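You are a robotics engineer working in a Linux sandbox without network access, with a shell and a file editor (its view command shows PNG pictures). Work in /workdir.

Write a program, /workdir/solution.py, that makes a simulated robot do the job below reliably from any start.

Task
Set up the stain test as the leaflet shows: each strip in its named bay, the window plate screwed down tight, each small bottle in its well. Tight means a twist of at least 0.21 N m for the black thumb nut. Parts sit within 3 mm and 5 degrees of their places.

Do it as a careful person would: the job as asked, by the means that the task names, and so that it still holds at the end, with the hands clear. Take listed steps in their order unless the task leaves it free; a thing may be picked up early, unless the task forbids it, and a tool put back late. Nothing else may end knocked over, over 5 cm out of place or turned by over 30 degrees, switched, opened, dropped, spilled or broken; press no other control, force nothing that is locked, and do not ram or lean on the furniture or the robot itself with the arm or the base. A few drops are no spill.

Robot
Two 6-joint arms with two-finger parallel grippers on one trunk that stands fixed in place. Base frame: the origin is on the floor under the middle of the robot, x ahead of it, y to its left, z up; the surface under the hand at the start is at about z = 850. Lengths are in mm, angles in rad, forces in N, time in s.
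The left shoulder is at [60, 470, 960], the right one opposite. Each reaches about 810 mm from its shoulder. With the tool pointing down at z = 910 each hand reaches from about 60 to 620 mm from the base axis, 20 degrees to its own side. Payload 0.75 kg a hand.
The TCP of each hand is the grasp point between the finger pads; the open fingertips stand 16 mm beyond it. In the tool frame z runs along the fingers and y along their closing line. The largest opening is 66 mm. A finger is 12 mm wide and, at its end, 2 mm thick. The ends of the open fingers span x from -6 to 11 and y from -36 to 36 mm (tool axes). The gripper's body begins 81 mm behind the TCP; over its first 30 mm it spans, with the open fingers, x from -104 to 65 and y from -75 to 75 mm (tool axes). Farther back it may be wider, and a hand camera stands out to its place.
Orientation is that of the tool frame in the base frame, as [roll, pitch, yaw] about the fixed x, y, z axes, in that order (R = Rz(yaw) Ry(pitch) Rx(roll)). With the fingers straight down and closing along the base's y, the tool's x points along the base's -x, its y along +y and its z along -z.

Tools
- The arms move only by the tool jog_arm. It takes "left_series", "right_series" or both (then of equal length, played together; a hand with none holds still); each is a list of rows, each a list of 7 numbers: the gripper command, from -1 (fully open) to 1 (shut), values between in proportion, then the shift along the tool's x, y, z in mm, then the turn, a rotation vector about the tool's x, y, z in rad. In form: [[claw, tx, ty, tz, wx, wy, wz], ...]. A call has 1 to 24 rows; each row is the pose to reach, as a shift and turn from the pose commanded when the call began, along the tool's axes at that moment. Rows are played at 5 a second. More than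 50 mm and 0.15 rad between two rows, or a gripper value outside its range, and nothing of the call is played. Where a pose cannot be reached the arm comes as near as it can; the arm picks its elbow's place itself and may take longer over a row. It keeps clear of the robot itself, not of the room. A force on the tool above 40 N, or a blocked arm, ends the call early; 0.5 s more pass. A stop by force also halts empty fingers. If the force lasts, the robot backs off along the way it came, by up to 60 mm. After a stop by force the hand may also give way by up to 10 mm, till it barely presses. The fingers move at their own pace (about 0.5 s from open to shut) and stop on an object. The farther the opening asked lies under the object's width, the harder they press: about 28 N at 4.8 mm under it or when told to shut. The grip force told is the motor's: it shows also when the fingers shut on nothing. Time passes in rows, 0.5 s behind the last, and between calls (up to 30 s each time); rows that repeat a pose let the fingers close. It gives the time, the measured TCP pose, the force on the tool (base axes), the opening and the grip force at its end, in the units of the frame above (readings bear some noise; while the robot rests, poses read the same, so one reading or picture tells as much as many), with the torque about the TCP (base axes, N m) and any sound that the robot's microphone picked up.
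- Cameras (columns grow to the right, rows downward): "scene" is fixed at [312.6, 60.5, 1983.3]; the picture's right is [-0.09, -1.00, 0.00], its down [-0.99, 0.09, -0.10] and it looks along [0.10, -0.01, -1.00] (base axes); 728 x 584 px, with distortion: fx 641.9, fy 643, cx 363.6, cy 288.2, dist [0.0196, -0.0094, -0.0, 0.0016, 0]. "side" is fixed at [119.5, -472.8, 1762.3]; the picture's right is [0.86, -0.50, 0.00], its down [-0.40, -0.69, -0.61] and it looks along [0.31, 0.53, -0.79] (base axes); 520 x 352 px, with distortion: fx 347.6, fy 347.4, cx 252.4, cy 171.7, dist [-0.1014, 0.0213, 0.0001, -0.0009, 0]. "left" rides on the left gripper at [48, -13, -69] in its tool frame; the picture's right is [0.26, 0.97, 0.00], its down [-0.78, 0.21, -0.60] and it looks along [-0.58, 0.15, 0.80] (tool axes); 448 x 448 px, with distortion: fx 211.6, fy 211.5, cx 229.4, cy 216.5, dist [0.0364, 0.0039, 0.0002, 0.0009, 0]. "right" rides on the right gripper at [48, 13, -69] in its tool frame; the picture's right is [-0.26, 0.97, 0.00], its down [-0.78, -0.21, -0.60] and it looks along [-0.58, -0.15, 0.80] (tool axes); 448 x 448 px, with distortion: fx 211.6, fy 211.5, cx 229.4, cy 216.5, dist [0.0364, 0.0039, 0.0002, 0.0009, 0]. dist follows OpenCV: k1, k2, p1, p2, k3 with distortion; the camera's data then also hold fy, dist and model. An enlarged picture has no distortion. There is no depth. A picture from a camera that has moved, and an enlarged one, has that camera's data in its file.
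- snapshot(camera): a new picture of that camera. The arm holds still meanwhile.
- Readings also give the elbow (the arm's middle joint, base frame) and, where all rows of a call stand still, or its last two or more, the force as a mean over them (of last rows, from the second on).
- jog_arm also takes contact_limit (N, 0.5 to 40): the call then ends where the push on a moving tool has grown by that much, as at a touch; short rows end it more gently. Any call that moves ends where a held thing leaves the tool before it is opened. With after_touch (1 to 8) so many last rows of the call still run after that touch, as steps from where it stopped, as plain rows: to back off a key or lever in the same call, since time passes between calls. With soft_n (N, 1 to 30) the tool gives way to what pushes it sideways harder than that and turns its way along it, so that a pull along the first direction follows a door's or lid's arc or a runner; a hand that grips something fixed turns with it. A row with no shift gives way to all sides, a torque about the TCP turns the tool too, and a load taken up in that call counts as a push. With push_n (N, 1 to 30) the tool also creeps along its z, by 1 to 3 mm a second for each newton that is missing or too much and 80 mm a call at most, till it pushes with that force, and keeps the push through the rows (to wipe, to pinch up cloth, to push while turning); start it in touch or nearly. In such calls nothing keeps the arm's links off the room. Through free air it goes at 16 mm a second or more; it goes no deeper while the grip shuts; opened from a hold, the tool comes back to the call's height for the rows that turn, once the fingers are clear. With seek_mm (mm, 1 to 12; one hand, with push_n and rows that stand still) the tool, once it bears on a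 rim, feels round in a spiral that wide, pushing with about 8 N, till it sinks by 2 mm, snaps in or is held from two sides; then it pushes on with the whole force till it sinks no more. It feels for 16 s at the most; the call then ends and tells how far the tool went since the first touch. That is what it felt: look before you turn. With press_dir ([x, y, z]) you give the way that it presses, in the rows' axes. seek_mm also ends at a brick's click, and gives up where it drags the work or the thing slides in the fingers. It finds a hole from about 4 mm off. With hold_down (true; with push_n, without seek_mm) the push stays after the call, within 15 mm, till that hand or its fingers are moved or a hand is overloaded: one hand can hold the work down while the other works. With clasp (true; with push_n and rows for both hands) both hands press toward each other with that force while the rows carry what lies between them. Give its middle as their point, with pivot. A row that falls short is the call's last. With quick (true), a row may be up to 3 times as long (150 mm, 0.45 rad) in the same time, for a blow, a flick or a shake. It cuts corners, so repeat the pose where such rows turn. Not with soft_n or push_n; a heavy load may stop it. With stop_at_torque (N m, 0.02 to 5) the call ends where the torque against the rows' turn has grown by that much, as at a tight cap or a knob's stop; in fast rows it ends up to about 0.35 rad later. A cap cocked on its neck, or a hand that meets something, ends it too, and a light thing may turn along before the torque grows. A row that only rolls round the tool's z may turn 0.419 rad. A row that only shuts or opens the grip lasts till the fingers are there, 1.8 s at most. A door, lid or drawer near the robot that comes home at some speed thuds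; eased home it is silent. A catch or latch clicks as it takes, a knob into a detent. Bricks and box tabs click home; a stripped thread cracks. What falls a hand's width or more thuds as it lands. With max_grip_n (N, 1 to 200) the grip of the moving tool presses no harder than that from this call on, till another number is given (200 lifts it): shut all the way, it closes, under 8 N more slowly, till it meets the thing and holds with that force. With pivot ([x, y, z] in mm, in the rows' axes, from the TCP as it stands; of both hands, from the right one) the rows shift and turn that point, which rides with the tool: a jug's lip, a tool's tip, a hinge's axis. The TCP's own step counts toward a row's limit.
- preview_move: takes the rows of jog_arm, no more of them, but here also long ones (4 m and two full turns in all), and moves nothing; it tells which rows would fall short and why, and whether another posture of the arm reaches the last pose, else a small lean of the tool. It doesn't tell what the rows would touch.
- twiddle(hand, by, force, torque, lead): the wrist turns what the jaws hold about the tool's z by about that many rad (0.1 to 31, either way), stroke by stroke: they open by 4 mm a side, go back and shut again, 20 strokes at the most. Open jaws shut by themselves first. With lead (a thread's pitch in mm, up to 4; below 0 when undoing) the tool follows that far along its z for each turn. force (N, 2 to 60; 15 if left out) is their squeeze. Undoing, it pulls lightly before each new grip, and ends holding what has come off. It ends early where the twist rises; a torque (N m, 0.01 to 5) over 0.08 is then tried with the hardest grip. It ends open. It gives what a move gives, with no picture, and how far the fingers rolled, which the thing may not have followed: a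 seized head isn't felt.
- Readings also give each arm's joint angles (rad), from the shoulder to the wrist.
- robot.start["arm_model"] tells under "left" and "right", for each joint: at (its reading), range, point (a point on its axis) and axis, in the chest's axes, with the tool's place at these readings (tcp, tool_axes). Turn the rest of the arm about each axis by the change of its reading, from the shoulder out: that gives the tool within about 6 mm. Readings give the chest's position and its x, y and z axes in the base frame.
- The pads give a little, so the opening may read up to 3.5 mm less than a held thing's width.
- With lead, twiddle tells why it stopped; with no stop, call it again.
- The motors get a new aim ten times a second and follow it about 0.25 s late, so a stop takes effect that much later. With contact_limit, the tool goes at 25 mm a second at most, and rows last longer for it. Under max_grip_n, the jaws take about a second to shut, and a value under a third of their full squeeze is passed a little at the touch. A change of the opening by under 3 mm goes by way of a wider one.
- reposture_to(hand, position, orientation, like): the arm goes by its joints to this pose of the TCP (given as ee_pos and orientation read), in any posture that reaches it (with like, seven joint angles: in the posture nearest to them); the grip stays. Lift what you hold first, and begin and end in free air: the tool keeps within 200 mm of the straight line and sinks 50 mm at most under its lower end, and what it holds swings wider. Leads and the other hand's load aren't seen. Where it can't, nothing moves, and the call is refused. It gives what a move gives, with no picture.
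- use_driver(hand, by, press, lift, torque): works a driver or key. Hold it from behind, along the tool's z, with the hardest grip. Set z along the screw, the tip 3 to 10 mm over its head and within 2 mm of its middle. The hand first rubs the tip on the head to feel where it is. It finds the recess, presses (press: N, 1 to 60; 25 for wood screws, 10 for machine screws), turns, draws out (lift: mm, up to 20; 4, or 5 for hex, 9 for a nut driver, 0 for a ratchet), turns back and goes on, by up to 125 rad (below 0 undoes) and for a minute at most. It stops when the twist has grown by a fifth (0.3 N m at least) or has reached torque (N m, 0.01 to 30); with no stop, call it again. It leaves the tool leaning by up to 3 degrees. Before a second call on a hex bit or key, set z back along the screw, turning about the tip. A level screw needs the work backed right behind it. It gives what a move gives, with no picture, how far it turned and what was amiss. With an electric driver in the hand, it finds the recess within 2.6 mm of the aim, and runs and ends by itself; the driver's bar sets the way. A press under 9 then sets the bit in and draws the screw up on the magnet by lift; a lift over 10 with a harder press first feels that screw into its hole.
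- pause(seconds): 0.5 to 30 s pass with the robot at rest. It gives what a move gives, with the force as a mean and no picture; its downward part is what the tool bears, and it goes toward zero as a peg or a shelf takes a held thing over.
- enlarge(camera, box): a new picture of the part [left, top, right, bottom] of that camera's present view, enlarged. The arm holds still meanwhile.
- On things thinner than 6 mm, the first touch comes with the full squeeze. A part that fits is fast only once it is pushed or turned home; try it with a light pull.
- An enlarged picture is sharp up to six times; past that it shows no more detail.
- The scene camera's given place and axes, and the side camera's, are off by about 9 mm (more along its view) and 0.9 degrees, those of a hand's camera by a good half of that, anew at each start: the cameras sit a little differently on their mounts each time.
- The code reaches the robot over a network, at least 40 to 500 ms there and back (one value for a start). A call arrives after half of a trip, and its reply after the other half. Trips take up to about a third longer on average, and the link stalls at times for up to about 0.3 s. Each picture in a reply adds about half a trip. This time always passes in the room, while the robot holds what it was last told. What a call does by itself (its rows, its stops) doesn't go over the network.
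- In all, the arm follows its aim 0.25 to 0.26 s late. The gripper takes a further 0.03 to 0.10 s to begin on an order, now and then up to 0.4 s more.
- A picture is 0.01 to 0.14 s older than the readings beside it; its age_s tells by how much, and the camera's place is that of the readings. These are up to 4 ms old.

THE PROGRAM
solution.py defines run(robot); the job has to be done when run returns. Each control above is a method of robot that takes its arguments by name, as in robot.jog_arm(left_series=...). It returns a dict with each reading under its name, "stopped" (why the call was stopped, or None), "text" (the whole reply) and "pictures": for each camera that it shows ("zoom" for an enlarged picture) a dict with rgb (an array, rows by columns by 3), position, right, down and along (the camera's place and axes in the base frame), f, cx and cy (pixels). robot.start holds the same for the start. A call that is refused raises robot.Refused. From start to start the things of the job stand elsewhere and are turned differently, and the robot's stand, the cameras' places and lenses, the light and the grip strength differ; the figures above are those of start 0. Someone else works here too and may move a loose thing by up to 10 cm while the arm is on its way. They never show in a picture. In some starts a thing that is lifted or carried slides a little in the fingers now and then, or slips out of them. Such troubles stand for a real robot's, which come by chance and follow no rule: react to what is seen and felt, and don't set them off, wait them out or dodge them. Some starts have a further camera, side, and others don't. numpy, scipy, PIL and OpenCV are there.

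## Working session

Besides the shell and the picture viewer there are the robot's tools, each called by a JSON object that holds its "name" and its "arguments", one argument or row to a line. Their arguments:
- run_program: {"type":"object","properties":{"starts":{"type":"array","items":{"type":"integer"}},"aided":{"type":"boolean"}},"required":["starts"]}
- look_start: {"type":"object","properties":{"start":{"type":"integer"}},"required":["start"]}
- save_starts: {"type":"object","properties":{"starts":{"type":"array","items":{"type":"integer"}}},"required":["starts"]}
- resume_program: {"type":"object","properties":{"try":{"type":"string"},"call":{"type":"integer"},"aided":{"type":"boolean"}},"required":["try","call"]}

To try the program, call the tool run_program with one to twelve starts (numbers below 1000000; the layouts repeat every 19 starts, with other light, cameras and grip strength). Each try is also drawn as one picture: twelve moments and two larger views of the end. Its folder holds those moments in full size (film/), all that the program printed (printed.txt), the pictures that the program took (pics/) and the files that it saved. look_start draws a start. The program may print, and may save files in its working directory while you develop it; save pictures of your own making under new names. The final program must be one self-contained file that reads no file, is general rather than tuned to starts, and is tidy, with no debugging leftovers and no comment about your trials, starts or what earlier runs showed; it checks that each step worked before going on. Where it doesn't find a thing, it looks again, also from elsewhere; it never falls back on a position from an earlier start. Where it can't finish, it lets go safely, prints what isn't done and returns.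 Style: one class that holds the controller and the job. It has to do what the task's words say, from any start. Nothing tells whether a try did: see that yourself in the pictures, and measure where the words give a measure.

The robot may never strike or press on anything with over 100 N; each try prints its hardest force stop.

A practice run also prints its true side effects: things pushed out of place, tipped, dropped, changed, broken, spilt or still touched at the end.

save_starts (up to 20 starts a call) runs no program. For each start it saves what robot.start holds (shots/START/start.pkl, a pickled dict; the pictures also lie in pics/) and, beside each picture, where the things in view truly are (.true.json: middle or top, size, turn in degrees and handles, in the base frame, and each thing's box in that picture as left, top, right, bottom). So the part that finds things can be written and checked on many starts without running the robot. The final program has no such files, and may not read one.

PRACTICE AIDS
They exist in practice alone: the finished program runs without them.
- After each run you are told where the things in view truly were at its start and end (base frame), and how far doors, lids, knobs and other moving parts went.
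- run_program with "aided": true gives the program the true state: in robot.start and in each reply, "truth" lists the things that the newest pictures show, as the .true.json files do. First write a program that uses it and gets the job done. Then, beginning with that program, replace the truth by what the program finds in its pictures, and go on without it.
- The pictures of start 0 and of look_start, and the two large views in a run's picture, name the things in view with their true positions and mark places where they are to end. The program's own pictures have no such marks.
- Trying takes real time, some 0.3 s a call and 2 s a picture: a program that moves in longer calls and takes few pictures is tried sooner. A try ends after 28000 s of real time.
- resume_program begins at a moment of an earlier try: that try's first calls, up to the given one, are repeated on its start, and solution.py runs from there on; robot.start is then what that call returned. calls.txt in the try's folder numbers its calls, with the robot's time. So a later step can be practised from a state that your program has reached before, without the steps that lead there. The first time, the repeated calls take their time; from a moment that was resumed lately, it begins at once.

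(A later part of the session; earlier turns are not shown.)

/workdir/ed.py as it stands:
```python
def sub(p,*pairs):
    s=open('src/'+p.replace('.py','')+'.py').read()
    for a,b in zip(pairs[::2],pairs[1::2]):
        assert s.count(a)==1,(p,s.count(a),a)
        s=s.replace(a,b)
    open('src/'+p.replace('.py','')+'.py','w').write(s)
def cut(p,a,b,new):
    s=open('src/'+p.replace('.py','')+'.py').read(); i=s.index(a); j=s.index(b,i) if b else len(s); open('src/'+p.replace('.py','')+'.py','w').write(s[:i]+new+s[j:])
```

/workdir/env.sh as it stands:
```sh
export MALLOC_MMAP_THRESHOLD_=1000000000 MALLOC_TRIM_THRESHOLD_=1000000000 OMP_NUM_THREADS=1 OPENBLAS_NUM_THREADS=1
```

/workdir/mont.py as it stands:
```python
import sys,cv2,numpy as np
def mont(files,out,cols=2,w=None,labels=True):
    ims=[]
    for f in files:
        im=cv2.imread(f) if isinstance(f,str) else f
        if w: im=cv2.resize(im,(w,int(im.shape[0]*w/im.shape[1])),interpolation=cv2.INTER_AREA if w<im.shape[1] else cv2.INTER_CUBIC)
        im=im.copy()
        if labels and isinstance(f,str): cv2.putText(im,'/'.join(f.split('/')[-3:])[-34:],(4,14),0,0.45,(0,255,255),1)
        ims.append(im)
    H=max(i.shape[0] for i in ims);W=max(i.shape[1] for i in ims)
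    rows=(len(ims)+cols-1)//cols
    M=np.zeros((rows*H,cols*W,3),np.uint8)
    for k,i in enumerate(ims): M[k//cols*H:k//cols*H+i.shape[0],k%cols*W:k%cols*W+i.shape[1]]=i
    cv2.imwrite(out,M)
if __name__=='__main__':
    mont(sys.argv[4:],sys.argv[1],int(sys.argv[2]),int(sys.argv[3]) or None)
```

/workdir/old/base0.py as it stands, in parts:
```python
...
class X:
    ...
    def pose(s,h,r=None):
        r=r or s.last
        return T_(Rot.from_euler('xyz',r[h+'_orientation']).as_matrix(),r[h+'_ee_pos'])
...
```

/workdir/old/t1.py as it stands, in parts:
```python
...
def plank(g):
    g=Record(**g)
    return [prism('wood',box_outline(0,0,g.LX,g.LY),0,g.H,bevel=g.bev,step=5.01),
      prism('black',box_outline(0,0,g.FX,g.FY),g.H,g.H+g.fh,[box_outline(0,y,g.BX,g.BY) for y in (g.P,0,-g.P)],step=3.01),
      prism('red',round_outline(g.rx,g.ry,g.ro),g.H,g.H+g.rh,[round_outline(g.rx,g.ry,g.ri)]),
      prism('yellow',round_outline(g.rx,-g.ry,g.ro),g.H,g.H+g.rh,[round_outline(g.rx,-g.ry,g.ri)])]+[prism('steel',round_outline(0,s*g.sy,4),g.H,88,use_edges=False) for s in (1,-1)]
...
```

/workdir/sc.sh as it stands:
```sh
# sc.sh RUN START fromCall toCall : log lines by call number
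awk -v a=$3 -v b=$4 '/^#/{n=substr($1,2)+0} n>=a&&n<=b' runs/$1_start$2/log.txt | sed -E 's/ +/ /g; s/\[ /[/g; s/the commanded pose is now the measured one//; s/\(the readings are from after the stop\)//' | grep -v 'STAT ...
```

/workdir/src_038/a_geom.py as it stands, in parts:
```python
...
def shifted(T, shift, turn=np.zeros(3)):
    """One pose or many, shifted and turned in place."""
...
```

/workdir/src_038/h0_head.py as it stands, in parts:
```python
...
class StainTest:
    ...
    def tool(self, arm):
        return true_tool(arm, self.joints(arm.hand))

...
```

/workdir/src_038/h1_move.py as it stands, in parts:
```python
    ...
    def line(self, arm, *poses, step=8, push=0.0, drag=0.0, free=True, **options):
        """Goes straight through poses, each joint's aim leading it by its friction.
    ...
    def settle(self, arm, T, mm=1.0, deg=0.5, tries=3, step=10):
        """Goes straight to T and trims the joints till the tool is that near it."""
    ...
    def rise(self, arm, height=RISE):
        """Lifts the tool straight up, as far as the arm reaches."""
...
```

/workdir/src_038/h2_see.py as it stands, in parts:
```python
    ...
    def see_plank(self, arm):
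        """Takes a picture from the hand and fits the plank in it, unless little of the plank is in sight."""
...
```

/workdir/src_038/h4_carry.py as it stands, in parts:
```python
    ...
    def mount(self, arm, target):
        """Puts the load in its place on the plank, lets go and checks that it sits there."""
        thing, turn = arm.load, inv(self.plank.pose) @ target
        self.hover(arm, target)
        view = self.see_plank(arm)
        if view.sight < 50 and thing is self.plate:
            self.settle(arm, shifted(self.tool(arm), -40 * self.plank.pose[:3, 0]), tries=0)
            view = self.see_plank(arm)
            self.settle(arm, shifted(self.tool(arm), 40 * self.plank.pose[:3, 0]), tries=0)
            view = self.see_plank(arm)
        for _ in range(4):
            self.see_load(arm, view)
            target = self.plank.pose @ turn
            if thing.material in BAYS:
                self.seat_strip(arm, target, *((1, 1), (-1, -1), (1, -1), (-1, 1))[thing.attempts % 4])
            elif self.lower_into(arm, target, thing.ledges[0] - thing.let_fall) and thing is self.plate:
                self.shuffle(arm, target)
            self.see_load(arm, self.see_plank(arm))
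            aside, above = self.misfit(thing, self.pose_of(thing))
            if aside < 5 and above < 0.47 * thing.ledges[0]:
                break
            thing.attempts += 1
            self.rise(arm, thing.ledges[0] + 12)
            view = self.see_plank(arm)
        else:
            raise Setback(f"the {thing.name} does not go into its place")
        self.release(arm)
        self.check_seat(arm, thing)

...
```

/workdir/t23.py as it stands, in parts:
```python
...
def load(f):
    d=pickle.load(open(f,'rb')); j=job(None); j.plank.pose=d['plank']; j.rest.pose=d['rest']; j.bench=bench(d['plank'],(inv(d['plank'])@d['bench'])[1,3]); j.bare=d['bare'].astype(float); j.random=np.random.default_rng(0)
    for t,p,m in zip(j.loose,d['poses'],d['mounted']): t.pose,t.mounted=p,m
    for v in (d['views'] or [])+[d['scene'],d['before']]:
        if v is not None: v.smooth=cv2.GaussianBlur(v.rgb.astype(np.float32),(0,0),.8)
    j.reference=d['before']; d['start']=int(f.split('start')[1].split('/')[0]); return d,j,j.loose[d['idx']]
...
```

```bash
cd /workdir; grep -E 'Trying|Giving|Not done|Traceback|leant|FELL|DRAG|NEIGH|TRACKED|FAIL|stopped' runs/039_start*/log.txt | cut -c1-220; ls runs/038_start1003 | head; sed -n 195,270p runs/038_start1003/calls.txt | cut -c1-160
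```

```text
runs/039_start1001/log.txt:#168 t234  FELL window plate [-31.  -16.6 121.3]
runs/039_start1001/log.txt:Trying again: the window plate has slipped out of the fingers.
runs/039_start1001/log.txt:#184 t263  TRACKED window plate False TRUE [-111, -75, 18] y-92 t0
runs/039_start1001/log.txt:#516 t887     | stopped in row 12 (left hand): the torque grew by the amount asked; the commanded pose is now the measured one
runs/039_start1001/log.txt:#540 t934     | stopped in row 6 (right hand): the torque grew by the amount asked; the commanded pose is now the measured one
runs/039_start1003/log.txt:#88 t133  load [-2.   9.9 -9.7 12.3  3.   0.1] sh0.38 n29 FAIL
runs/039_start1003/log.txt:#89 t134  FELL pine strip [-121.3  417.2   46.2]
runs/039_start1003/log.txt:Trying again: the pine strip has slipped out of the fingers.
runs/039_start1003/log.txt:#102 t158  see plank [0. 0. 0. 0. 0. 0.] sh0.00 n0 FAIL
runs/039_start1003/log.txt:#108 t171  TRACKED pine strip False TRUE [-132, 413, 12] y10 t0
runs/039_start1003/log.txt:#589 t998     | stopped in row 3 (left hand): the torque grew by the amount asked; the commanded pose is now the measured one
runs/039_start1003/log.txt:#619 t1050     | stopped in row 2 (right hand): the torque grew by the amount asked; the commanded pose is now the measured one
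runs/039_start1007/log.txt:#169 t276     | stopped in row 6 (right hand): the force on the tool passed its limit at 40 N (the readings are from after the stop); the commanded pose is now the measured one
runs/039_start1007/log.txt:Trying again: the right arm was stopped: stopped in row 6 (right hand): the force on the tool passed its limit at 40 N (the readings are from after the stop); the commanded pose is now the meas
runs/039_start1007/log.txt:#597 t1088     | stopped in row 3 (right hand): the torque grew by the amount asked; the commanded pose is now the measured one
runs/039_start1007/log.txt:#621 t1138     | stopped in row 4 (left hand): the torque grew by the amount asked; the commanded pose is now the measured one
calls.txt
film
film.png
pics
printed.txt
solution.py
195 292.3 s jog_arm
196 294.1 s jog_arm
197 295.7 s jog_arm
198 300.4 s jog_arm
199 302.2 s jog_arm
200 303.6 s jog_arm
201 303.7 s snapshot
202 305.6 s pause
203 306.5 s reposture_to
204 307.5 s jog_arm
205 308.9 s jog_arm
206 309.8 s reposture_to
207 311.1 s jog_arm
208 311.2 s snapshot
209 313.2 s jog_arm
210 314.3 s jog_arm
211 314.4 s snapshot
212 316.3 s jog_arm
213 316.4 s snapshot
214 318.6 s jog_arm
215 318.7 s snapshot
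216 320.9 s jog_arm
217 321.9 s jog_arm
218 323.0 s jog_arm
219 324.0 s jog_arm
220 325.8 s jog_arm
221 327.4 s jog_arm
222 332.9 s jog_arm
223 334.1 s jog_arm
224 334.2 s snapshot
225 335.4 s jog_arm
226 337.1 s jog_arm
227 338.1 s jog_arm
228 339.5 s jog_arm
229 340.7 s jog_arm
230 340.8 s snapshot
231 342.2 s reposture_to
232 347.4 s jog_arm
233 347.5 s snapshot
234 348.0 s snapshot
235 348.5 s snapshot
236 349.8 s reposture_to
237 354.5 s jog_arm
238 356.5 s jog_arm
239 356.6 s snapshot
240 357.9 s jog_arm
241 358.0 s snapshot
242 359.7 s jog_arm
243 359.8 s snapshot
244 360.9 s jog_arm
245 362.1 s jog_arm
246 363.1 s jog_arm
247 364.8 s jog_arm
248 364.9 s snapshot
249 365.8 s reposture_to
250 369.9 s jog_arm
251 370.0 s snapshot
252 371.3 s jog_arm
253 372.3 s jog_arm
254 372.4 s snapshot
255 373.8 s jog_arm
256 374.8 s jog_arm
257 375.8 s jog_arm
258 376.9 s jog_arm
259 377.9 s jog_arm
260 379.7 s jog_arm
261 380.9 s jog_arm
262 381.0 s snapshot
263 382.2 s jog_arm
264 383.4 s jog_arm
265 384.4 s jog_arm
266 385.9 s jog_arm
267 387.1 s jog_arm
268 387.4 s snapshot
269 388.4 s reposture_to
270 393.3 s jog_arm
```

```bash
cd /workdir; sh sc.sh 039 1007 150 200 | cut -c1-200; ls runs/038_start1003/pics | grep -v json | awk -F_ '$1>=185 && $1<=275' | tr '\n' ' '; cat runs/038_start1003/printed.txt; cat t31.py
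```

```text
#152 t251 see composi [-0.1 0. 0. 0.1 0.1 -0. ] sh0.89 n89 
#153 t253 settle 1 [-0.6 0.2 -4.3 -0.1 0.3 -0.1] bias [0 -29 4 5 -12 -3]
#156 t255 see composi [-0.3 -0.2 0.3 0. -0.1 -0.1] sh0.89 n81 
#157 t257 settle 1 [0.1 -1.1 -1.6 -0.2 0.3 -0.2] bias [-1 -28 4 5 -10 -3]
#158 t258 grip 0 49.4 27.0
#161 t261 load [-0.1 0.6 -0.2 -0.1 0. -0. ] sh0.88 n73 
#161 t261 PLAN composite strip right n1 c4.1 lean 30 off 1 to [492.2 -50.5 890. ] 0.0s
#163 t268 swing right 3 miss [2 6 -5 -12 0 4]
#164 t268 load [-0.2 0. -0.1 -0. 0.2 -0.1] sh0.85 n64 
#165 t270 settle 1 [1.4 -0.4 -1.7 -0.6 -0.4 -0.5] bias [1 -28 -12 -7 1 3]
#166 t270 see plank [1. 0.8 0.7 -0.1 0.7 -0.1] sh0.84 n134 
#166 t270 load [-0.7 -0.1 -0. 0. -0.2 -0. ] sh0.76 n62 
#167 t272 settle 1 [-0.3 -0.3 -0.3 -0.2 -0. 0.1] bias [1 -28 -11 -8 3 2]
#169 t276 | stopped in row 6 (right hand): the force on the tool passed its limit at 40 N ; 
Trying again: the right arm was stopped: stopped in row 6 (right hand): the force on the tool passed its limit at 40 N ; .
#173 t282 PLAN composite strip right n1 c4.8 lean 30 off 2 to [492.3 -50.4 890. ] 0.0s
#175 t287 swing right 4 miss [-1 16 -15 0 2 -1]
#176 t287 load [0.3 0.1 0.1 -0. -2.1 -0. ] sh0.81 n61 
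#178 t290 settle 2 [1.2 0.4 -0.1 0.2 -0. 0.1] bias [-1 -28 -11 -3 5 -2]
#179 t290 see plank [-0. 0.3 0.1 -0. 0.3 0. ] sh0.87 n134 
#179 t290 load [-0.3 -0. -0.6 0. -1.3 0. ] sh0.77 n64 
#180 t292 settle 1 [-0.2 0.8 1.2 0.2 -0.2 0.3] bias [-1 -32 -6 -2 0 -3]
#185 t302 see plank [-0. 1. 0.2 0. -0. -0.1] sh0.91 n51 
#185 t302 load [-0.4 -0. 0.3 0.1 -1. 0.1] sh0.95 n66 
#185 t302 MISFIT composi 0.1 -0.3 TRUE [1, -75, 53] y-90 t0
#187 t305 grip 60.0 60.3 0.0
#191 t309 see plank [1.5 -0.1 -0.3 -0.1 -0.1 0.2] sh0.89 n200 
#191 t309 MISFIT composi 1.1 4.9 TRUE [1, -75, 53] y-90 t0
#191 t309 SEAT 1 composite strip False [-0.9 -1.1 1.8 -0.1 0.8 -0.1] sh0.96 n82 0.85 0.71 0.92 0.75 0.79 0.85 0.96 TRUE [1, -75, 53] y-90 t0
#193 t316 swing right 1 miss [-2 34 -12 2 7 1]
#195 t322 swing right 1 miss [5 13 -12 6 -10 4]
#196 t322 see plank [2.2 0.1 1.2 0.1 -0.2 -0.1] sh0.90 n326 
#198 t327 swing right 1 miss [2 12 -22 -2 10 7]
#199 t327 see plank [0.2 0.7 0.6 -0. -0.1 0.2] sh0.86 n287 
186_left.png 192_left.png 195_scene.png 196_scene.png 199_left.png 203_left.png 205_left.png 211_left.png 214_left.png 217_left.png 219_left.png 221_left.png 234_left.png 241_left.png 244_left.png 246_left.png 248_left.png 258_left.png 265_left.png 268_scene.png 269_scene.png 270_scene.png 274_right.png Trying again: the pine strip is not where it was.
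Trying again: the plank is not where it was.
The stain test is set up.
from dev import *
import sys
d='runs/%s'%sys.argv[1]; plank=make_thing('plank',plank_shape()); P=None
for f in sorted(glob.glob(d+'/pics/*_scene.png'),key=lambda f:int(os.path.basename(f).split('_')[0]))[1:]:
    v=loadview(f)
    if P is None: P=flat(*map(float,sys.argv[2:4]),850)
    best=max((fit([v],[(plank.shape,P@flat(dx,0,0))],[],P[:3,3],spread([12,12,10],[.7,.7,3])) for dx in (0,)),key=lambda r:r.share)
    P=best.D@P; print(os.path.basename(f),P[:3,3].round(),round(best.share,2),end=' | ')
```

```bash
cd /workdir; . ./env.sh; cat dev.py | head -40; python - <<'E'
import json,glob,os
for n in (211,214,217,219,221,234,241,244,246,248,258,265):
    j=json.load(open('runs/038_start1003/pics/%d_left.json'%n)); print(n,j.get('position'),[round(x,2) for x in j.get('along')], {k:v for k,v in j.items() if k in('time','age_s')})
E
grep -n snapshot runs/038_start1003/calls.txt | sed -n 45,75p
```

```text
import json,glob,pickle,os,time
import numpy as np
np.set_printoptions(precision=2,suppress=True,linewidth=200)
os.system('cat /workdir/src/[a-h]*.py > /tmp/all_%d.py'%os.getpid()); _f='/tmp/all_%d.py'%os.getpid(); exec(compile(open(_f).read(),_f,'exec'))
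from mont import mont
def loadpic(f):
    p=json.load(open(f[:-4]+'.json')); p['rgb']=cv2.imread(f)[...,::-1].copy(); return p
def loadview(f): return make_view(loadpic(f))
def draw(view,bodies,others=(),k=2,im=None):
    if im is None: im=cv2.resize(view.rgb[...,::-1],None,fx=k,fy=k,interpolation=cv2.INTER_CUBIC)
    s=outline_samples(view,bodies,others)
    if len(s.points):
        o,m,_,_=find_edges(view,s,np.eye(4),4)
        for p,oo,mm in zip(project(view,s.points)[0],o,m):
            cv2.circle(im,tuple(int(v) for v in np.round(((p+.5)*k-.5)*16)),30,(0,255,0) if abs(oo)<1.3 and mm>2 else (0,0,255),-1,cv2.LINE_AA,4)
    return im
def truth(s,cam='scene'):
    T={}
    for c in ('scene','side','left','right'):
        f=f'/workdir/shots/{s%19}/pics/000_{c}.true.json'
        for t in json.load(open(f))['things']:
            w=t['name'].split(); P=flat(*t['centre'][:2],t['foot_top_z'][0],t['yaw']*DEG+np.pi/2)
            if 'strip' in w: k=w[0]
            elif 'plank' in w: k='plank'
            elif 'rest' in w: k='rest'; P=P@flat(0,0,0,np.pi/2)
            elif 'plate' in w: k='plate'; P=P@flat(0,0,0,np.pi/2)
            elif 'leaflet' in w: k='leaflet'; P=flat(*t['centre'],t['yaw']*DEG+np.pi/2)
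            elif 'nut' in w:
                P=P@flat(0,0,0,-np.pi/2); k='nut0' if 'nut0' not in T or norm(T['nut0'][:2,3]-P[:2,3])<5 else 'nut1'
            elif 'bottle' in w: k='red' if 'ketchup' in w else 'yellow'
            else: continue
            T[k]=P
    return T
211 [294.3, 257.9, 979.0] [0.23, -0.72, -0.65] {'age_s': 0.042}
214 [446.9, 155.7, 1035.1] [0.17, -0.73, -0.67] {'age_s': 0.018}
217 [445.5, 149.6, 1017.2] [0.17, -0.74, -0.65] {'age_s': 0.03}
219 [405.8, 149.4, 1005.7] [0.16, -0.73, -0.66] {'age_s': 0.037}
221 [433.5, 140.1, 1005.6] [0.14, -0.74, -0.66] {'age_s': 0.024}
234 [457.1, 147.6, 998.0] [0.21, -0.75, -0.62] {'age_s': 0.016}
241 [456.6, 150.2, 1044.4] [0.2, -0.75, -0.63] {'age_s': 0.033}
244 [457.8, 144.1, 1022.7] [0.19, -0.7, -0.69] {'age_s': 0.039}
246 [416.2, 142.7, 1022.0] [0.19, -0.7, -0.69] {'age_s': 0.046}
248 [456.7, 143.1, 1023.3] [0.2, -0.7, -0.68] {'age_s': 0.033}
258 [481.8, 147.2, 994.8] [0.15, -0.69, -0.71] {'age_s': 0.015}
265 [467.0, 162.3, 1064.6] [0.16, -0.69, -0.71] {'age_s': 0.014}
169:169 263.1 s snapshot
173:173 266.6 s snapshot
175:175 268.4 s snapshot
180:180 273.6 s snapshot
183:183 278.7 s snapshot
186:186 281.7 s snapshot
188:188 283.8 s snapshot
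190:190 285.8 s snapshot
201:201 303.7 s snapshot
208:208 311.2 s snapshot
211:211 314.4 s snapshot
213:213 316.4 s snapshot
215:215 318.7 s snapshot
224:224 334.2 s snapshot
230:230 340.8 s snapshot
233:233 347.5 s snapshot
234:234 348.0 s snapshot
235:235 348.5 s snapshot
239:239 356.6 s snapshot
241:241 358.0 s snapshot
243:243 359.8 s snapshot
248:248 364.9 s snapshot
251:251 370.0 s snapshot
254:254 372.4 s snapshot
262:262 381.0 s snapshot
268:268 387.4 s snapshot
271:271 393.4 s snapshot
272:272 393.8 s snapshot
273:273 394.2 s snapshot
277:277 405.1 s snapshot
280:280 407.6 s snapshot
```

```bash
cd /workdir; P=runs/038_start1003/pics; rm -f v/a.png; python mont.py v/a.png 3 430 $P/217_left.png $P/219_left.png $P/221_left.png $P/234_left.png $P/241_left.png $P/244_left.png $P/246_left.png $P/248_left.png $P/258_left.png
```

```text
(no output)
```

View /workdir/v/a.png

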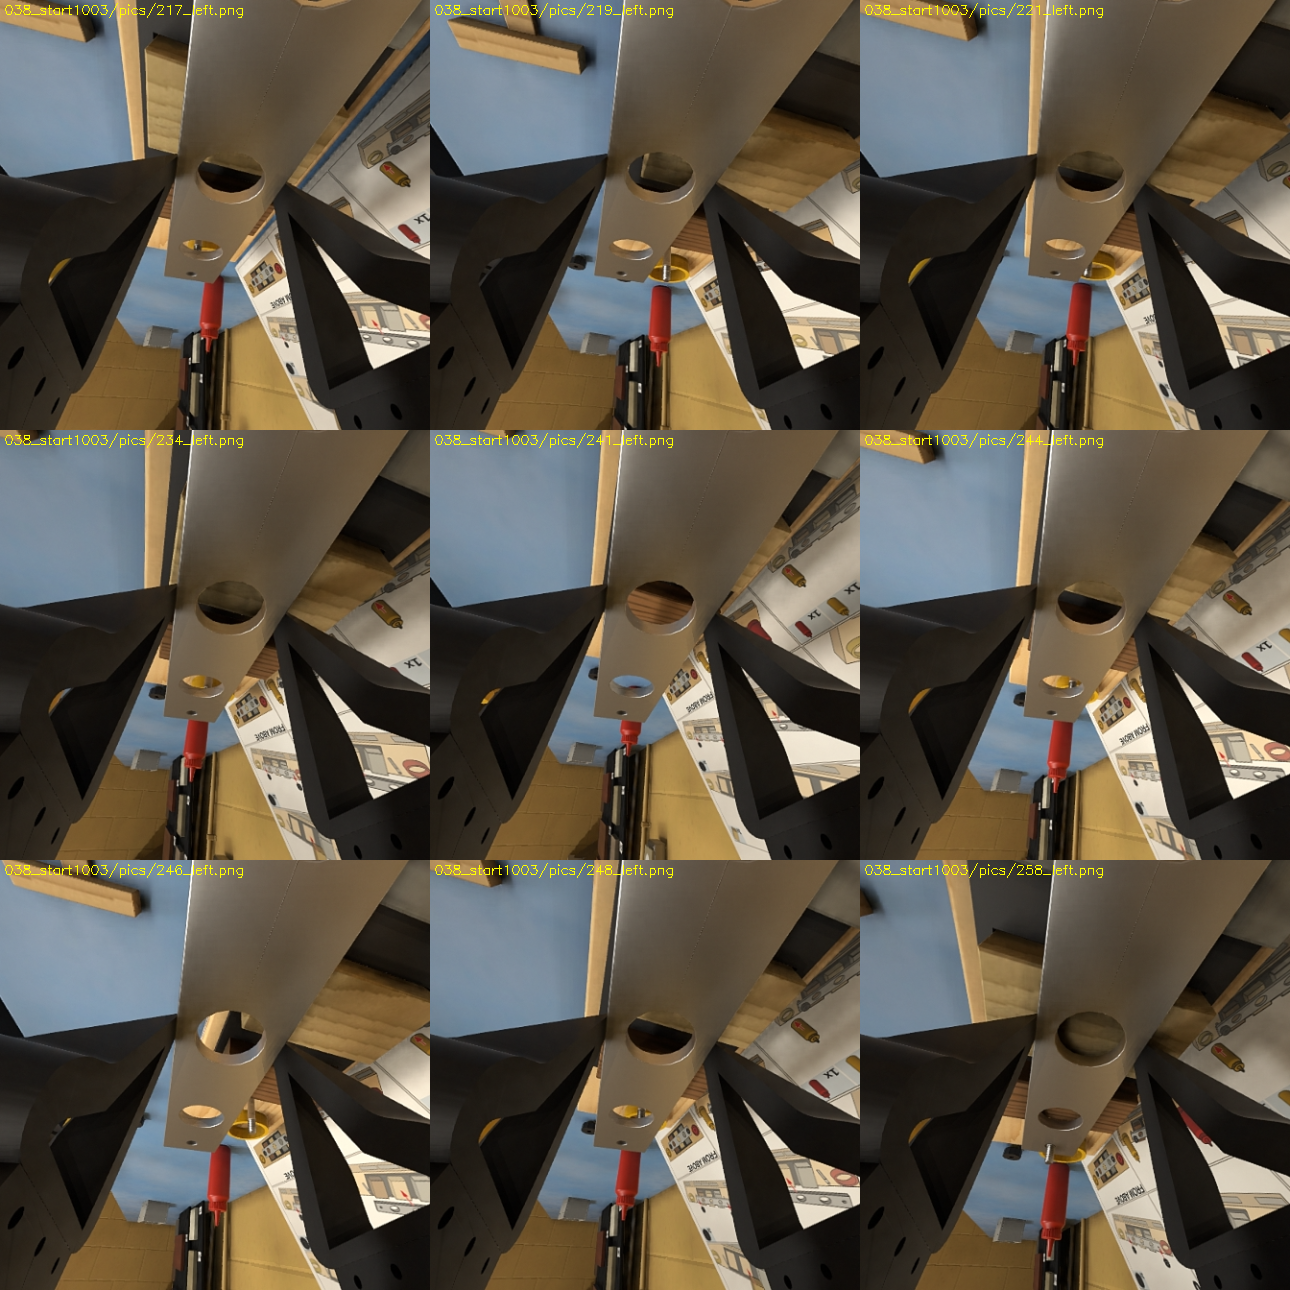

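```bash
cd /workdir; cat src/e_things.py; grep -n "RISE\|BACK_OFF" src/*.py | head -30
```

```text
# ---------------------------------------------------------------- the things of the job
# Each has its origin under its middle. The plank lies along its y; a strip, the plate and its rest along their x.

TABLE = 850.0
PLANK_TOP, STRIP_TOP, PLATE_TOP, STUD_TOP, STUD_Y = 40.0, 65.0, 73.0, 87.0, 125.0
BAYS = dict(plastic=75.0, pine=0.0, composite=-75.0)
WELLS = dict(red=(20.0, 185.0), yellow=(20.0, -185.0))
# A thumb nut: how far it drops over its stud, its pitch, the angle between its flats, the opening that clears it,
# the turns that bring it near the plate, and the twist aimed at (N m; at least 0.21 is asked for).
NUT_DROP, THREAD_PITCH, FLAT, NUT_OPENING, RUN_DOWN, TIGHT = 7.0, 1.25, 36 * DEG, 46.0, 5.2, 0.34
FINGER_TIP = np.array([[-0.2, 0, 16], [9.8, 0, 16], [9.8, 1.8, 16], [-0.2, 2, 16]])
FINGER_BASE = np.array([[-25.5, 7, -55], [20.6, 5.7, -38], [20.6, 25.3, -38], [-25.5, 25, -55]])


def plank_shape():
    bays = [box_outline(0, y, 101, 51) for y in BAYS.values()]
    return ([prism("wood", box_outline(0, 0, 140, 440), 0, PLANK_TOP, bevel=3.5, step=5),
             prism("black", box_outline(0, 0, 116.2, 215.1), PLANK_TOP, PLANK_TOP + 5, bays)]
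            + [prism(colour, round_outline(*at, 27.8), PLANK_TOP, PLANK_TOP + 16, [round_outline(*at, 23.5)])
               for colour, at in WELLS.items()]
            + [prism("steel", round_outline(0, y, 4), PLANK_TOP, STUD_TOP, use_edges=False) for y in (STUD_Y, -STUD_Y)])


def strip_shape(material):
    return [prism(material, box_outline(0, 0, 100, 50), 0, 25, bevel=2)]


def plate_shape():
    holes = [round_outline(x, 0, 4.75, 16) for x in (STUD_Y, -STUD_Y)]
    windows = [round_outline(x, 0, 16) for x in BAYS.values()]
    return [prism("metal", box_outline(0, 0, 283.5, 50), 0, 8, holes + windows, top_only=True)]


def rest_shape():
    return [prism("wood", box_outline(x, 0, length, width), 0, height, bevel=0.8)
            for x, length, width, height in ((0, 198, 16, 4), (105, 12, 70, 14), (-105, 12, 70, 14))]


def nut_shape():
    return [prism("black", round_outline(0, 0, 16, 10), 6, 18, bevel=0.3, step=2),
            prism("black", round_outline(0, 0, 8, 16), 0, 6)]


def bottle_shape(colour):
    return [prism(colour, round_outline(0, 0, 22.2), 0, 99.2, bevel=2.6),
            prism(colour, round_outline(0, 0, 17.2), 97, 117.6, bevel=1), cone(colour, 117.6, 5.8, 140, 2.45)]


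def upper_part(shape, z):
    """The shape without its edges below z."""
    return [Record(**{**vars(part), "edges": part.edges[part.edges[:, 2] >= z]}) for part in shape]


def block(low, high):
    """A box to keep clear of; what is seen against it has edges of no set colour."""
    (x, y, _), (length, width, _) = np.add(low, high) / 2, np.subtract(high, low)
    return [prism("paper", box_outline(x, y, length, width), low[2], high[2], use_edges=False)]


def both_fingers(points, opening):
    return [(points + [0, opening / 2, 0]) * [1, side, 1] for side in (1, -1)]


def finger_shape(opening):
    outline = (17, -38), (22, -45), (22, -56), (19, -81), (-23, -81), (-24, -58), (-15, -52)
    root = np.array([[x, y, z] for x, z in outline for y in (5, 25)])
    tips, bases = both_fingers(FINGER_TIP, opening), both_fingers(FINGER_BASE, opening)
    return ([wedge("finger", tip, base) for tip, base in zip(tips, bases)]
            + [hull("finger", corners) for corners in both_fingers(root, opening)])


def grasp(lean, offset, low):
    """The tool's pose on a thing: closing along its y, leaning about that, the fingers' lowest corner at height low."""
    tip = [offset + 7 * np.sin(lean), 0, low + 5 * abs(np.sin(lean))]
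    return frame(rot([0, -lean, 0]) @ DOWN, tip) @ flat(-4.8, 0, -16)


def grasps_round(centres, past, sides=(0,)):
    """Grasps from all round, with the fingertips so far past a centre; sides turn their closing line about x."""
    return [frame(rot([side * DEG, 0, 0]) @ rot([0, lean * DEG, 0]) @ DOWN, centre) @ flat(-4.8, 0, past - 16)
            for centre, side, lean in product(centres, sides, range(0, 360, 15))]


def bulk(part):
    """Points that fill a part."""
    axes = [np.linspace(-half, half, 2 * int(half / 5) + 3) for half in part.half]
    points = part.centre + np.stack(np.meshgrid(*axes), -1).reshape(-1, 3)
    return points[(points @ part.planes[:, :3].T + part.planes[:, 3]).max(1) < 0.1]


def make_thing(name, shape, place=None, symmetry=1, falls=(), grasps=(), holds=(np.eye(4),), spares=(), web=0.0,
               rolls=(0,), ledges=(), let_fall=0.0):
    """A thing that looks the same in symmetry turns about its z, and that may also lie turned by falls (degrees).

    Its grasps are given by lean, offset and height at each of its holds; spares are for when none of them will do.
    Where it is wider than the fingers open, they hold a web of it. On the way into its place on the plank it may
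    catch on ledges of the given heights. It is let go let_fall above that place."""
    corners, centre = np.vstack([part.corners for part in shape]), shape[0].centre
    size, points = np.ptp(corners, axis=0), np.vstack([bulk(part) for part in shape])
    rests = [rot(np.multiply(turn, DEG)) for turn in [(0, 0, 0), *falls]]
    ways = [(hold, lean * DEG, offset, low) for hold, (lean, offset, low) in product(holds, grasps)]
    return Record(name=name, shape=shape, material=MATERIALS[shape[0].material], corners=corners, centre=centre,
                  size=size, width=np.ptp(shape[0].corners[:, 1]), web=web,
                  bulk=points, core=centre + (points - centre) * (1 - 5 / size),
                  outline=np.vstack([part.edges[::3, :3] for part in shape] + [corners[::3]]),
                  variants=np.array([flat(0, 0, 0, 2 * np.pi * i / symmetry) for i in range(symmetry)]),
                  rests=[frame(R, np.r_[-(R @ centre)[:2], -(corners @ R[2]).min()]) for R in rests],
                  grasps=np.array([hold @ grasp(*way) for hold, *way in ways]), spares=np.reshape(spares, (-1, 4, 4)),
                  grasp_costs=np.array([(offset / 14) ** 2 + 0.3 * (lean < 0) for _, lean, offset, _ in ways]),
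                  rolls=np.multiply(rolls, DEG), place=place, ledges=ledges, let_fall=let_fall,
                  pose=None, doubtful=False, mounted=False, attempts=0, leave=0.0, turns=0.0, tight=False)


def make_strip(material):
    return make_thing(f"{material} strip", strip_shape(material), flat(0, BAYS[material], PLANK_TOP), 2,
                      falls=[(90, 0, 0), (0, 90, 0)], grasps=product(range(-35, 51, 5), range(-28, 29, 14), [9]),
                      spares=grasps_round([(x, 0, 12.5) for x in (-25, 0, 25)], 3, (0, 90)),
                      rolls=(0, -8, 8, -15, 15, -22, 22), ledges=[5])


def make_plate():
    """The plate. Where it lies flat it is gripped higher; where its sides are not free, through two of its windows."""
    holds = [np.eye(4)] + [flat(BAYS["plastic"] / 2, 0, 0, side * np.pi / 2) for side in (1, -1)]
    return make_thing("window plate", plate_shape(), flat(0, 0, STRIP_TOP, np.pi / 2), 2,
                      grasps=product(range(-35, 51, 5), (-12, 0, 12), [-2.5]), ledges=[22, 9], let_fall=5, web=44,
                      spares=[hold @ grasp(lean * DEG, 0, 2.5) for hold in holds for lean in range(-35, 51, 5)])


def make_rest():
    """The plate's rest, which is gripped by one of its cross bars."""
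    rest = make_thing("plate rest", rest_shape(), None, 2, grasps=product(range(-35, 51, 5), (-14, 0, 14), [7]), web=12,
                      holds=[flat(105, 0, 0, side * np.pi / 2) for side in (1, -1)])
    rest.mounted = True
    return rest


def make_nut():
    return make_thing("thumb nut", nut_shape(), None, 10, falls=[(90, 0, 0), (180, 0, 0)], ledges=[NUT_DROP],
                      grasps=product(range(-35, 46, 5), [0], [5]), spares=grasps_round([(0, 0, 10)], 2.5))


def make_bottle(sauce, colour):
    return make_thing(f"{sauce} bottle", bottle_shape(colour), flat(*WELLS[colour], PLANK_TOP), 24, falls=[(0, 90, 0)],
                      grasps=product(range(-35, 71, 5), [0], [58]), spares=grasps_round([(0, 0, 62)], 7), ledges=[16])


def caught_poses(thing):
    """How a thing may lie against its place when it is caught on a ledge, all round or on one side."""
    for height in thing.ledges:
        yield flat(0, 0, height)
        for x, y in ((1, 0), (-1, 0), (0, 1), (0, -1)):
            yield frame(rot([y * height / thing.size[1], x * height / thing.size[0], 0]), height / 2 * UP)


def alike(thing, A, B):
    """Whether a thing looks nearly the same at two poses."""
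    return (norm(apply(A - B, thing.centre)) < 4
            and np.einsum("ij,nij->n", A[:3, :3], (B @ thing.variants)[:, :3, :3]).max() > 1 + 2 * np.cos(9 * DEG))


def levelled(thing, pose):
    """A measured pose, laid exactly on the table if it nearly lies flat there, and never sunk into it."""
    for rest, variant in product(thing.rests, thing.variants):
        lying = flat(*apply(pose, thing.centre)[:2], TABLE, yaw_of(pose @ variant @ inv(rest))) @ rest
        if alike(thing, lying, pose):
            return lying
    return shifted(pose, max(0, TABLE - apply(pose, thing.corners)[:, 2].min()) * UP)


def floor_under(points, things):
    """The height of the table, or of the topmost of the things, under each point."""
    sky = points.mean(0) + 1e5 * UP
    return np.maximum(sky[2] - cast([(thing.shape, thing.pose) for thing in things], sky, unit(points - sky))[0], TABLE)


def heights_over(thing, pose, others):
    """How high the points of a thing are over what is under them; it slips past what only its rim would touch."""
    return apply(pose, thing.bulk)[:, 2] - floor_under(apply(pose, thing.core), others)


def fallen(thing, pose, others):
    """The pose in which a thing, coming down from above pose, lies on the table or on other things."""
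    centre = apply(pose, thing.centre)
    x, y, _ = (apply(pose, thing.bulk) - centre).T
    rise, *tilt = linprog([1, 0, 0], -np.c_[np.ones(len(x)), y, -x], heights_over(thing, pose, others),
                          bounds=[(None, None), (-0.6, 0.6), (-0.6, 0.6)]).x
    return motion(np.r_[0, 0, rise, np.arctan(tilt), 0], centre) @ pose


def bench(plank_pose, leaflet_y):
    """What stands round the work, as shapes and poses: the leaflet, the wall and an eight-sided panel on an easel."""
    panel = block([-20, -378, -157], [40, 378, 157])
    return ([(block([0, -214, -100], [350, 214, 0]), plank_pose @ frame(rot([0, -54 * DEG, 0]), [88, leaflet_y, 0])),
             (block([295, -1500, 0], [500, 1500, 1000]), plank_pose),
             (block([-150, 700, 0], [300, 1100, 700]), plank_pose)]
            + [(panel, plank_pose @ frame(rot([turn * DEG, 0, 0]), [-145, 870, 365])) for turn in (-45, 0, 45)])
src/f_room.py:5:RISE, BACK_OFF = 35.0, 35.0
src/f_room.py:70:def standoff(arm, T, back=BACK_OFF):
src/f_room.py:72:    T = shifted(T, RISE * UP + back * unit(UP - T[:3, 2]))
src/f_room.py:91:    cost[possible] = (cost[possible] + strain(arm, shifted(T[possible], RISE * UP))) / 2
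src/f_room.py:95:def crowding(arm, T, opening, obstacles, lifts=(0, RISE / 2, RISE), leave=0.0):
src/h1_move.py:102:    def rise(self, arm, height=RISE):
src/h4_carry.py:5:        return max(BACK_OFF, thing.size[2] - 65)
src/h4_carry.py:20:        for lift, trims in ((RISE, 2), (0, 0)):
src/h4_carry.py:41:            if lifted() < RISE - 5:
src/h4_carry.py:42:                self.rise(arm, RISE + 10 - max(0, lifted()))
src/h4_carry.py:60:        self.settle(arm, shifted(target @ inv(arm.in_hand), (RISE - 5) * UP), mm=2, deg=1, tries=1)
```

```bash
cd /workdir; cat src/f_room.py; cat t21.py
```

```text
# ---------------------------------------------------------------- room and reach

ROOMY = 40.0
RISE, BACK_OFF = 35.0, 35.0
EXTRA_CARRY, USUAL_CROWDING = 7.0, 0.7


def finger_balls():
    u, v, w = (a.reshape(-1, 1) for a in np.meshgrid(np.linspace(0, 1, 5), [0, 1], np.linspace(0, 1, 9) ** 1.3))
    across = lambda c: (1 - v) * ((1 - u) * c[0] + u * c[1]) + v * ((1 - u) * c[3] + u * c[2])
    return (1 - w) * across(FINGER_TIP) + w * across(FINGER_BASE)


FINGER_BALLS = finger_balls()
FINGERS = slice(0, 2 * len(FINGER_BALLS))
BODY = slice(FINGERS.stop, None)


def arm_balls(arm, q, T, opening, load=np.zeros((0, 3))):
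    """Balls that cover an arm, its hand and points of its load, for many postures: centres and radii."""
    body = ([[x, y, -95, 26] for x in (-22, 6) for y in np.linspace(-48, 48, 5)]
            + [[x, y, z, 13] for x in (-30, -8, 14) for y in (-67, 67) for z in (-87, -104)]
            + [[x, y, z, 30] for x in (-85, -58) for y in (-10, 10) for z in (-112, -130)]
            + [[x, side * (opening / 2 + 15), -65, 18] for x in (-11, 9) for side in (1, -1)]
            + [[52, -13 * SIDE[arm.hand], -86, 19], [32, -13 * SIDE[arm.hand], -95, 18]]
            + [[0, 0, -140, 42], [0, 0, -170, 42], [0, 0, -TOOL_LENGTH, 42]])
    points = np.vstack(both_fingers(FINGER_BALLS, opening) + [load])
    local = np.vstack([np.c_[points, np.full(len(points), 2.0)], body])
    hand = local[:, :3] @ np.swapaxes(T[:, :3, :3], 1, 2) + T[:, None, :3, 3]
    wrist, c = hand[:, -1:], linkage(arm.hand, q + arm.errors[ZEROS])
    foot = motion(arm.errors[FOOT], SHOULDER[arm.hand])
    forearm = wrist + (apply(foot, c.elbow)[:, None] - wrist) * np.linspace(0, 1, 7)[1:, None]
    centres = np.concatenate([hand, forearm, apply(foot, c.crook)[:, None]], 1)
    return centres, np.r_[local[:, 3], 40, 36, 36, 40, 52, 60, 78]


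def gaps(centres, radii, obstacles):
    """How far each ball is, up to ROOMY, from the table and from obstacles (shape, pose and margin)."""
    points, radii = centres.reshape(-1, 3), np.broadcast_to(radii, centres.shape[:-1]).ravel()
    room = np.minimum(points[:, 2] - TABLE - radii, ROOMY)
    low, high = points.min(0) - radii.max() - ROOMY, points.max(0) + radii.max() + ROOMY
    for shape, pose, margin in obstacles:
        for part in shape:
            centre, extent = apply(pose, part.centre), np.abs(pose[:3, :3]) @ part.half + margin
            if (centre + extent < low).any() or (centre - extent > high).any():
                continue
            near = np.arange(len(points))
            for axis in (2, 1, 0):
                near = near[np.abs(points[near, axis] - centre[axis]) < extent[axis] + radii[near] + ROOMY]
            local = (points[near] - centre) @ pose[:3, :3]
            out = np.abs(local) - part.half
            if part.round:
                out = np.c_[np.hypot(local[:, 0], local[:, 1]) - part.half[0], out[:, 2]]
            distance = norm(np.maximum(out, 0), axis=1) + np.minimum(out.max(1), 0)
            close = distance < 8
            for walls in (hole[hole[:, 2] == 0] for hole in part.holes):
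                in_hole = -((local[close] + part.centre) @ walls[:, :3].T + walls[:, 3]).max(1)
                distance[close] = np.maximum(distance[close], np.minimum(in_hole, 8))
            room[near] = np.minimum(room[near], distance - radii[near] - margin)
    return room.reshape(centres.shape[:-1])


def overlap(thing, pose, others):
    """The share of a thing that would, at a pose, lie inside the table or the main parts of other things."""
    obstacles = [(other.shape[:1], other.pose, 0) for other in others]
    return (gaps(apply(pose, thing.core), np.zeros(1), obstacles) < -1).mean()


def standoff(arm, T, back=BACK_OFF):
    """Where the tool comes from, and goes back to, when it works at T: above it, back along the fingers, in reach."""
    T = shifted(T, RISE * UP + back * unit(UP - T[:3, 2]))
    poses = np.array([shifted(T, way * unit((SHOULDER[arm.hand] - T[:3, 3]) * [1, 1, 0])) for way in range(0, 80, 4)])
    return poses[(leeway(motor_angles(arm, poses))[:, 2] > 0.15).argmax()]


def strain(arm, T):
    """How awkward tool poses are for an arm: leaning, stretched or near a joint's end; inf where out of reach."""
    q = motor_angles(arm, T, rounds=0)
    left = leeway(q)
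    cost = ((np.pi - tilt_of(T)) / (25 * DEG)) ** 2 + 0.05 * (q[..., 3] ** 2 + q[..., 5] ** 2)
    cost += (np.maximum([0.3, 0.3, 0.6, 0.3, 0.3, 0.3] - left, 0) ** 2).sum(-1) / 0.25 ** 2
    return np.where(left.min(-1) > 0.05, cost, np.inf)


def work_strain(arm, T):
    """The strain of going down to tool poses from above."""
    cost, possible = np.full(T.shape[:-2], np.inf), (T[..., 2, 2] < -0.25) & (np.abs(T[..., 2, 1]) < 0.6)
    cost[possible] = strain(arm, T[possible])
    possible = np.isfinite(cost)
    cost[possible] = (cost[possible] + strain(arm, shifted(T[possible], RISE * UP))) / 2
    return cost


def crowding(arm, T, opening, obstacles, lifts=(0, RISE / 2, RISE), leave=0.0):
    """How closely the arm passes obstacles at and above tool poses; inf where a margin falls short by over leave."""
    poses = np.concatenate([shifted(T, lift * UP) for lift in lifts])
    centres, radii = arm_balls(arm, motor_angles(arm, poses, rounds=0), poses, opening)
    room = np.where(centres[..., 2] > TABLE + 1.5, gaps(centres, radii, obstacles), -ROOMY)
    room = room.reshape(len(lifts), len(T), -1).min(0)
    closeness = np.minimum(room[:, FINGERS].min(1) / 1.3, room[:, BODY].min(1) / 6)
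    cost = 2.5 * np.exp(-np.maximum(closeness, 0)) + 4 * np.maximum(-closeness, 0)
    return np.where((room.min(1) > -leave) & (room[:, FINGERS].min(1) > -4), cost, np.inf)


def cheapest_chain(costs, paid, ends, spots, stops=3):
    """The cheapest chain of carries to one of the ends, with at most so many stops at spots.

    costs tells what it costs to work at each node in each way (an arm and a grasp), paid what holding the thing in
    each way has cost so far. Gives the total and, for each carry, its way and the node where it ends."""
    arrival = costs + paid
    end, way = np.unravel_index(arrival[ends].argmin(), (len(ends), len(paid)))
    total, carries = arrival[ends[end], way], [(way, ends[end])]
    if stops and len(spots):
        departure = costs[spots] + arrival[spots].min(1, keepdims=True) + EXTRA_CARRY
        longer, later = cheapest_chain(costs, departure.min(0), ends, spots, stops - 1)
        spot = spots[departure[:, later[0][0]].argmin()]
        if longer < total:
            total, carries = longer, [(arrival[spot].argmin(), spot)] + later
    return total, carries
# offline first survey on parked pictures of runs, compared with layout truth
from dev import *
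import sys,re
class R:
    class Refused(Exception): pass
def job(f):
    j=StainTest.__new__(StainTest); j.plank, j.rest = make_thing("plank", plank_shape()), make_thing("plate rest", rest_shape())
    j.plate, j.nuts = make_plate(), [make_nut(), make_nut()]
    j.strips = [make_strip(material) for material in BAYS]
    j.bottles = [make_bottle("ketchup", "red"), make_bottle("mustard", "yellow")]
    j.loose = [j.plate, *j.bottles, *j.strips, *j.nuts]; j.arms=[]
    j.bench, j.bare, j.last_sight, j.camera_fixes = [], None, None, {}
    j.snapshot=lambda cam: loadview(f); return j
if __name__=='__main__':
  for run in sys.argv[1:]:
    s=int(run.split('start')[1]); fs=sorted(glob.glob(run+'/pics/*_scene.png'))
    if len(fs)<2: continue
    j=job(fs[1]); T=truth(s); t0=time.time()
    try: view,tint=j.fixed_view('scene')
    except Setback as e: print(run,e); continue
    j.bare=bare_table(view,tint); out=[]; W=T['plank']@inv(j.plank.pose)
    for t in j.loose:
        j.find(view,tint,t)
        if t.pose is None: out.append(t.name[:4]+' NONE'); continue
        sh=fit([view],[(t.shape,t.pose)],j.backdrop(t),t.pose[:3,3],spread(.3,.3)).share
        keys=['nut0','nut1'] if 'nut' in t.name else ['plate'] if 'plate' in t.name else [t.material]
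        e=min(norm((W@t.pose)[:2,3]-T[k][:2,3]) for k in keys); out.append('%s %.0f/%.2f%s'%(t.name[:2],e,sh,' !!!' if e>8 else ''))
    print(s,'plank %.0f %.1f'%(norm(j.plank.pose[:2,3]-T['plank'][:2,3]),yaw_of(j.plank.pose)/DEG),'leaf %.0f'%((W@j.bench[0][1])[1,3]-T['leaflet'][1,3]) if 'leaflet' in T else '',' | '.join(out),'%.1fs'%(time.time()-t0))
```

```bash
cd /workdir; . ./env.sh; python - <<'E'
from ed import *
sub('h4_carry','''            self.settle(arm, shifted(self.tool(arm), -40 * self.plank.pose[:3, 0]), tries=0)
            view = self.see_plank(arm)
            self.settle(arm, shifted(self.tool(arm), 40 * self.plank.pose[:3, 0]), tries=0)
            view = self.see_plank(arm)
''','''            self.rise(arm, 22)
            above = self.tool(arm)
            for aside in (-40, 0):
                self.line(arm, shifted(above, aside * self.plank.pose[:3, 0]))
                view = self.see_plank(arm)
''')
E
cat runs/038_start1001/printed.txt; ls runs/038_start1001/pics | grep scene.png | sort -n | tr '\n' ' '
python - <<'E'
import cv2,glob,os,numpy as np
fs=sorted(glob.glob('/workdir/runs/038_start1001/pics/*_scene.png'),key=lambda f:int(os.path.basename(f).split('_')[0]))
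print(len(fs))
ims=[]
for f in fs:
    im=cv2.imread(f)[250:420,330:560].copy(); cv2.putText(im,os.path.basename(f)[:4],(2,12),0,.45,(0,255,255),1); ims.append(im)
ims=ims[-30:]
while len(ims)%5: ims.append(ims[0]*0)
cv2.imwrite('/workdir/v/a.png',np.vstack([np.hstack(ims[i:i+5]) for i in range(0,len(ims),5)]))
E
```

```text
Trying again: the window plate has slipped out of the fingers.
Trying again: the plate rest has slipped out of the fingers.
The stain test is set up.
000_scene.png 009_scene.png 043_scene.png 083_scene.png 084_scene.png 138_scene.png 139_scene.png 188_scene.png 189_scene.png 214_scene.png 262_scene.png 263_scene.png 264_scene.png 299_scene.png 300_scene.png 301_scene.png 330_scene.png 364_scene.png 365_scene.png 601_scene.png 635_scene.png 666_scene.png 667_scene.png 704_scene.png 705_scene.png 726_scene.png 753_scene.png 27
```

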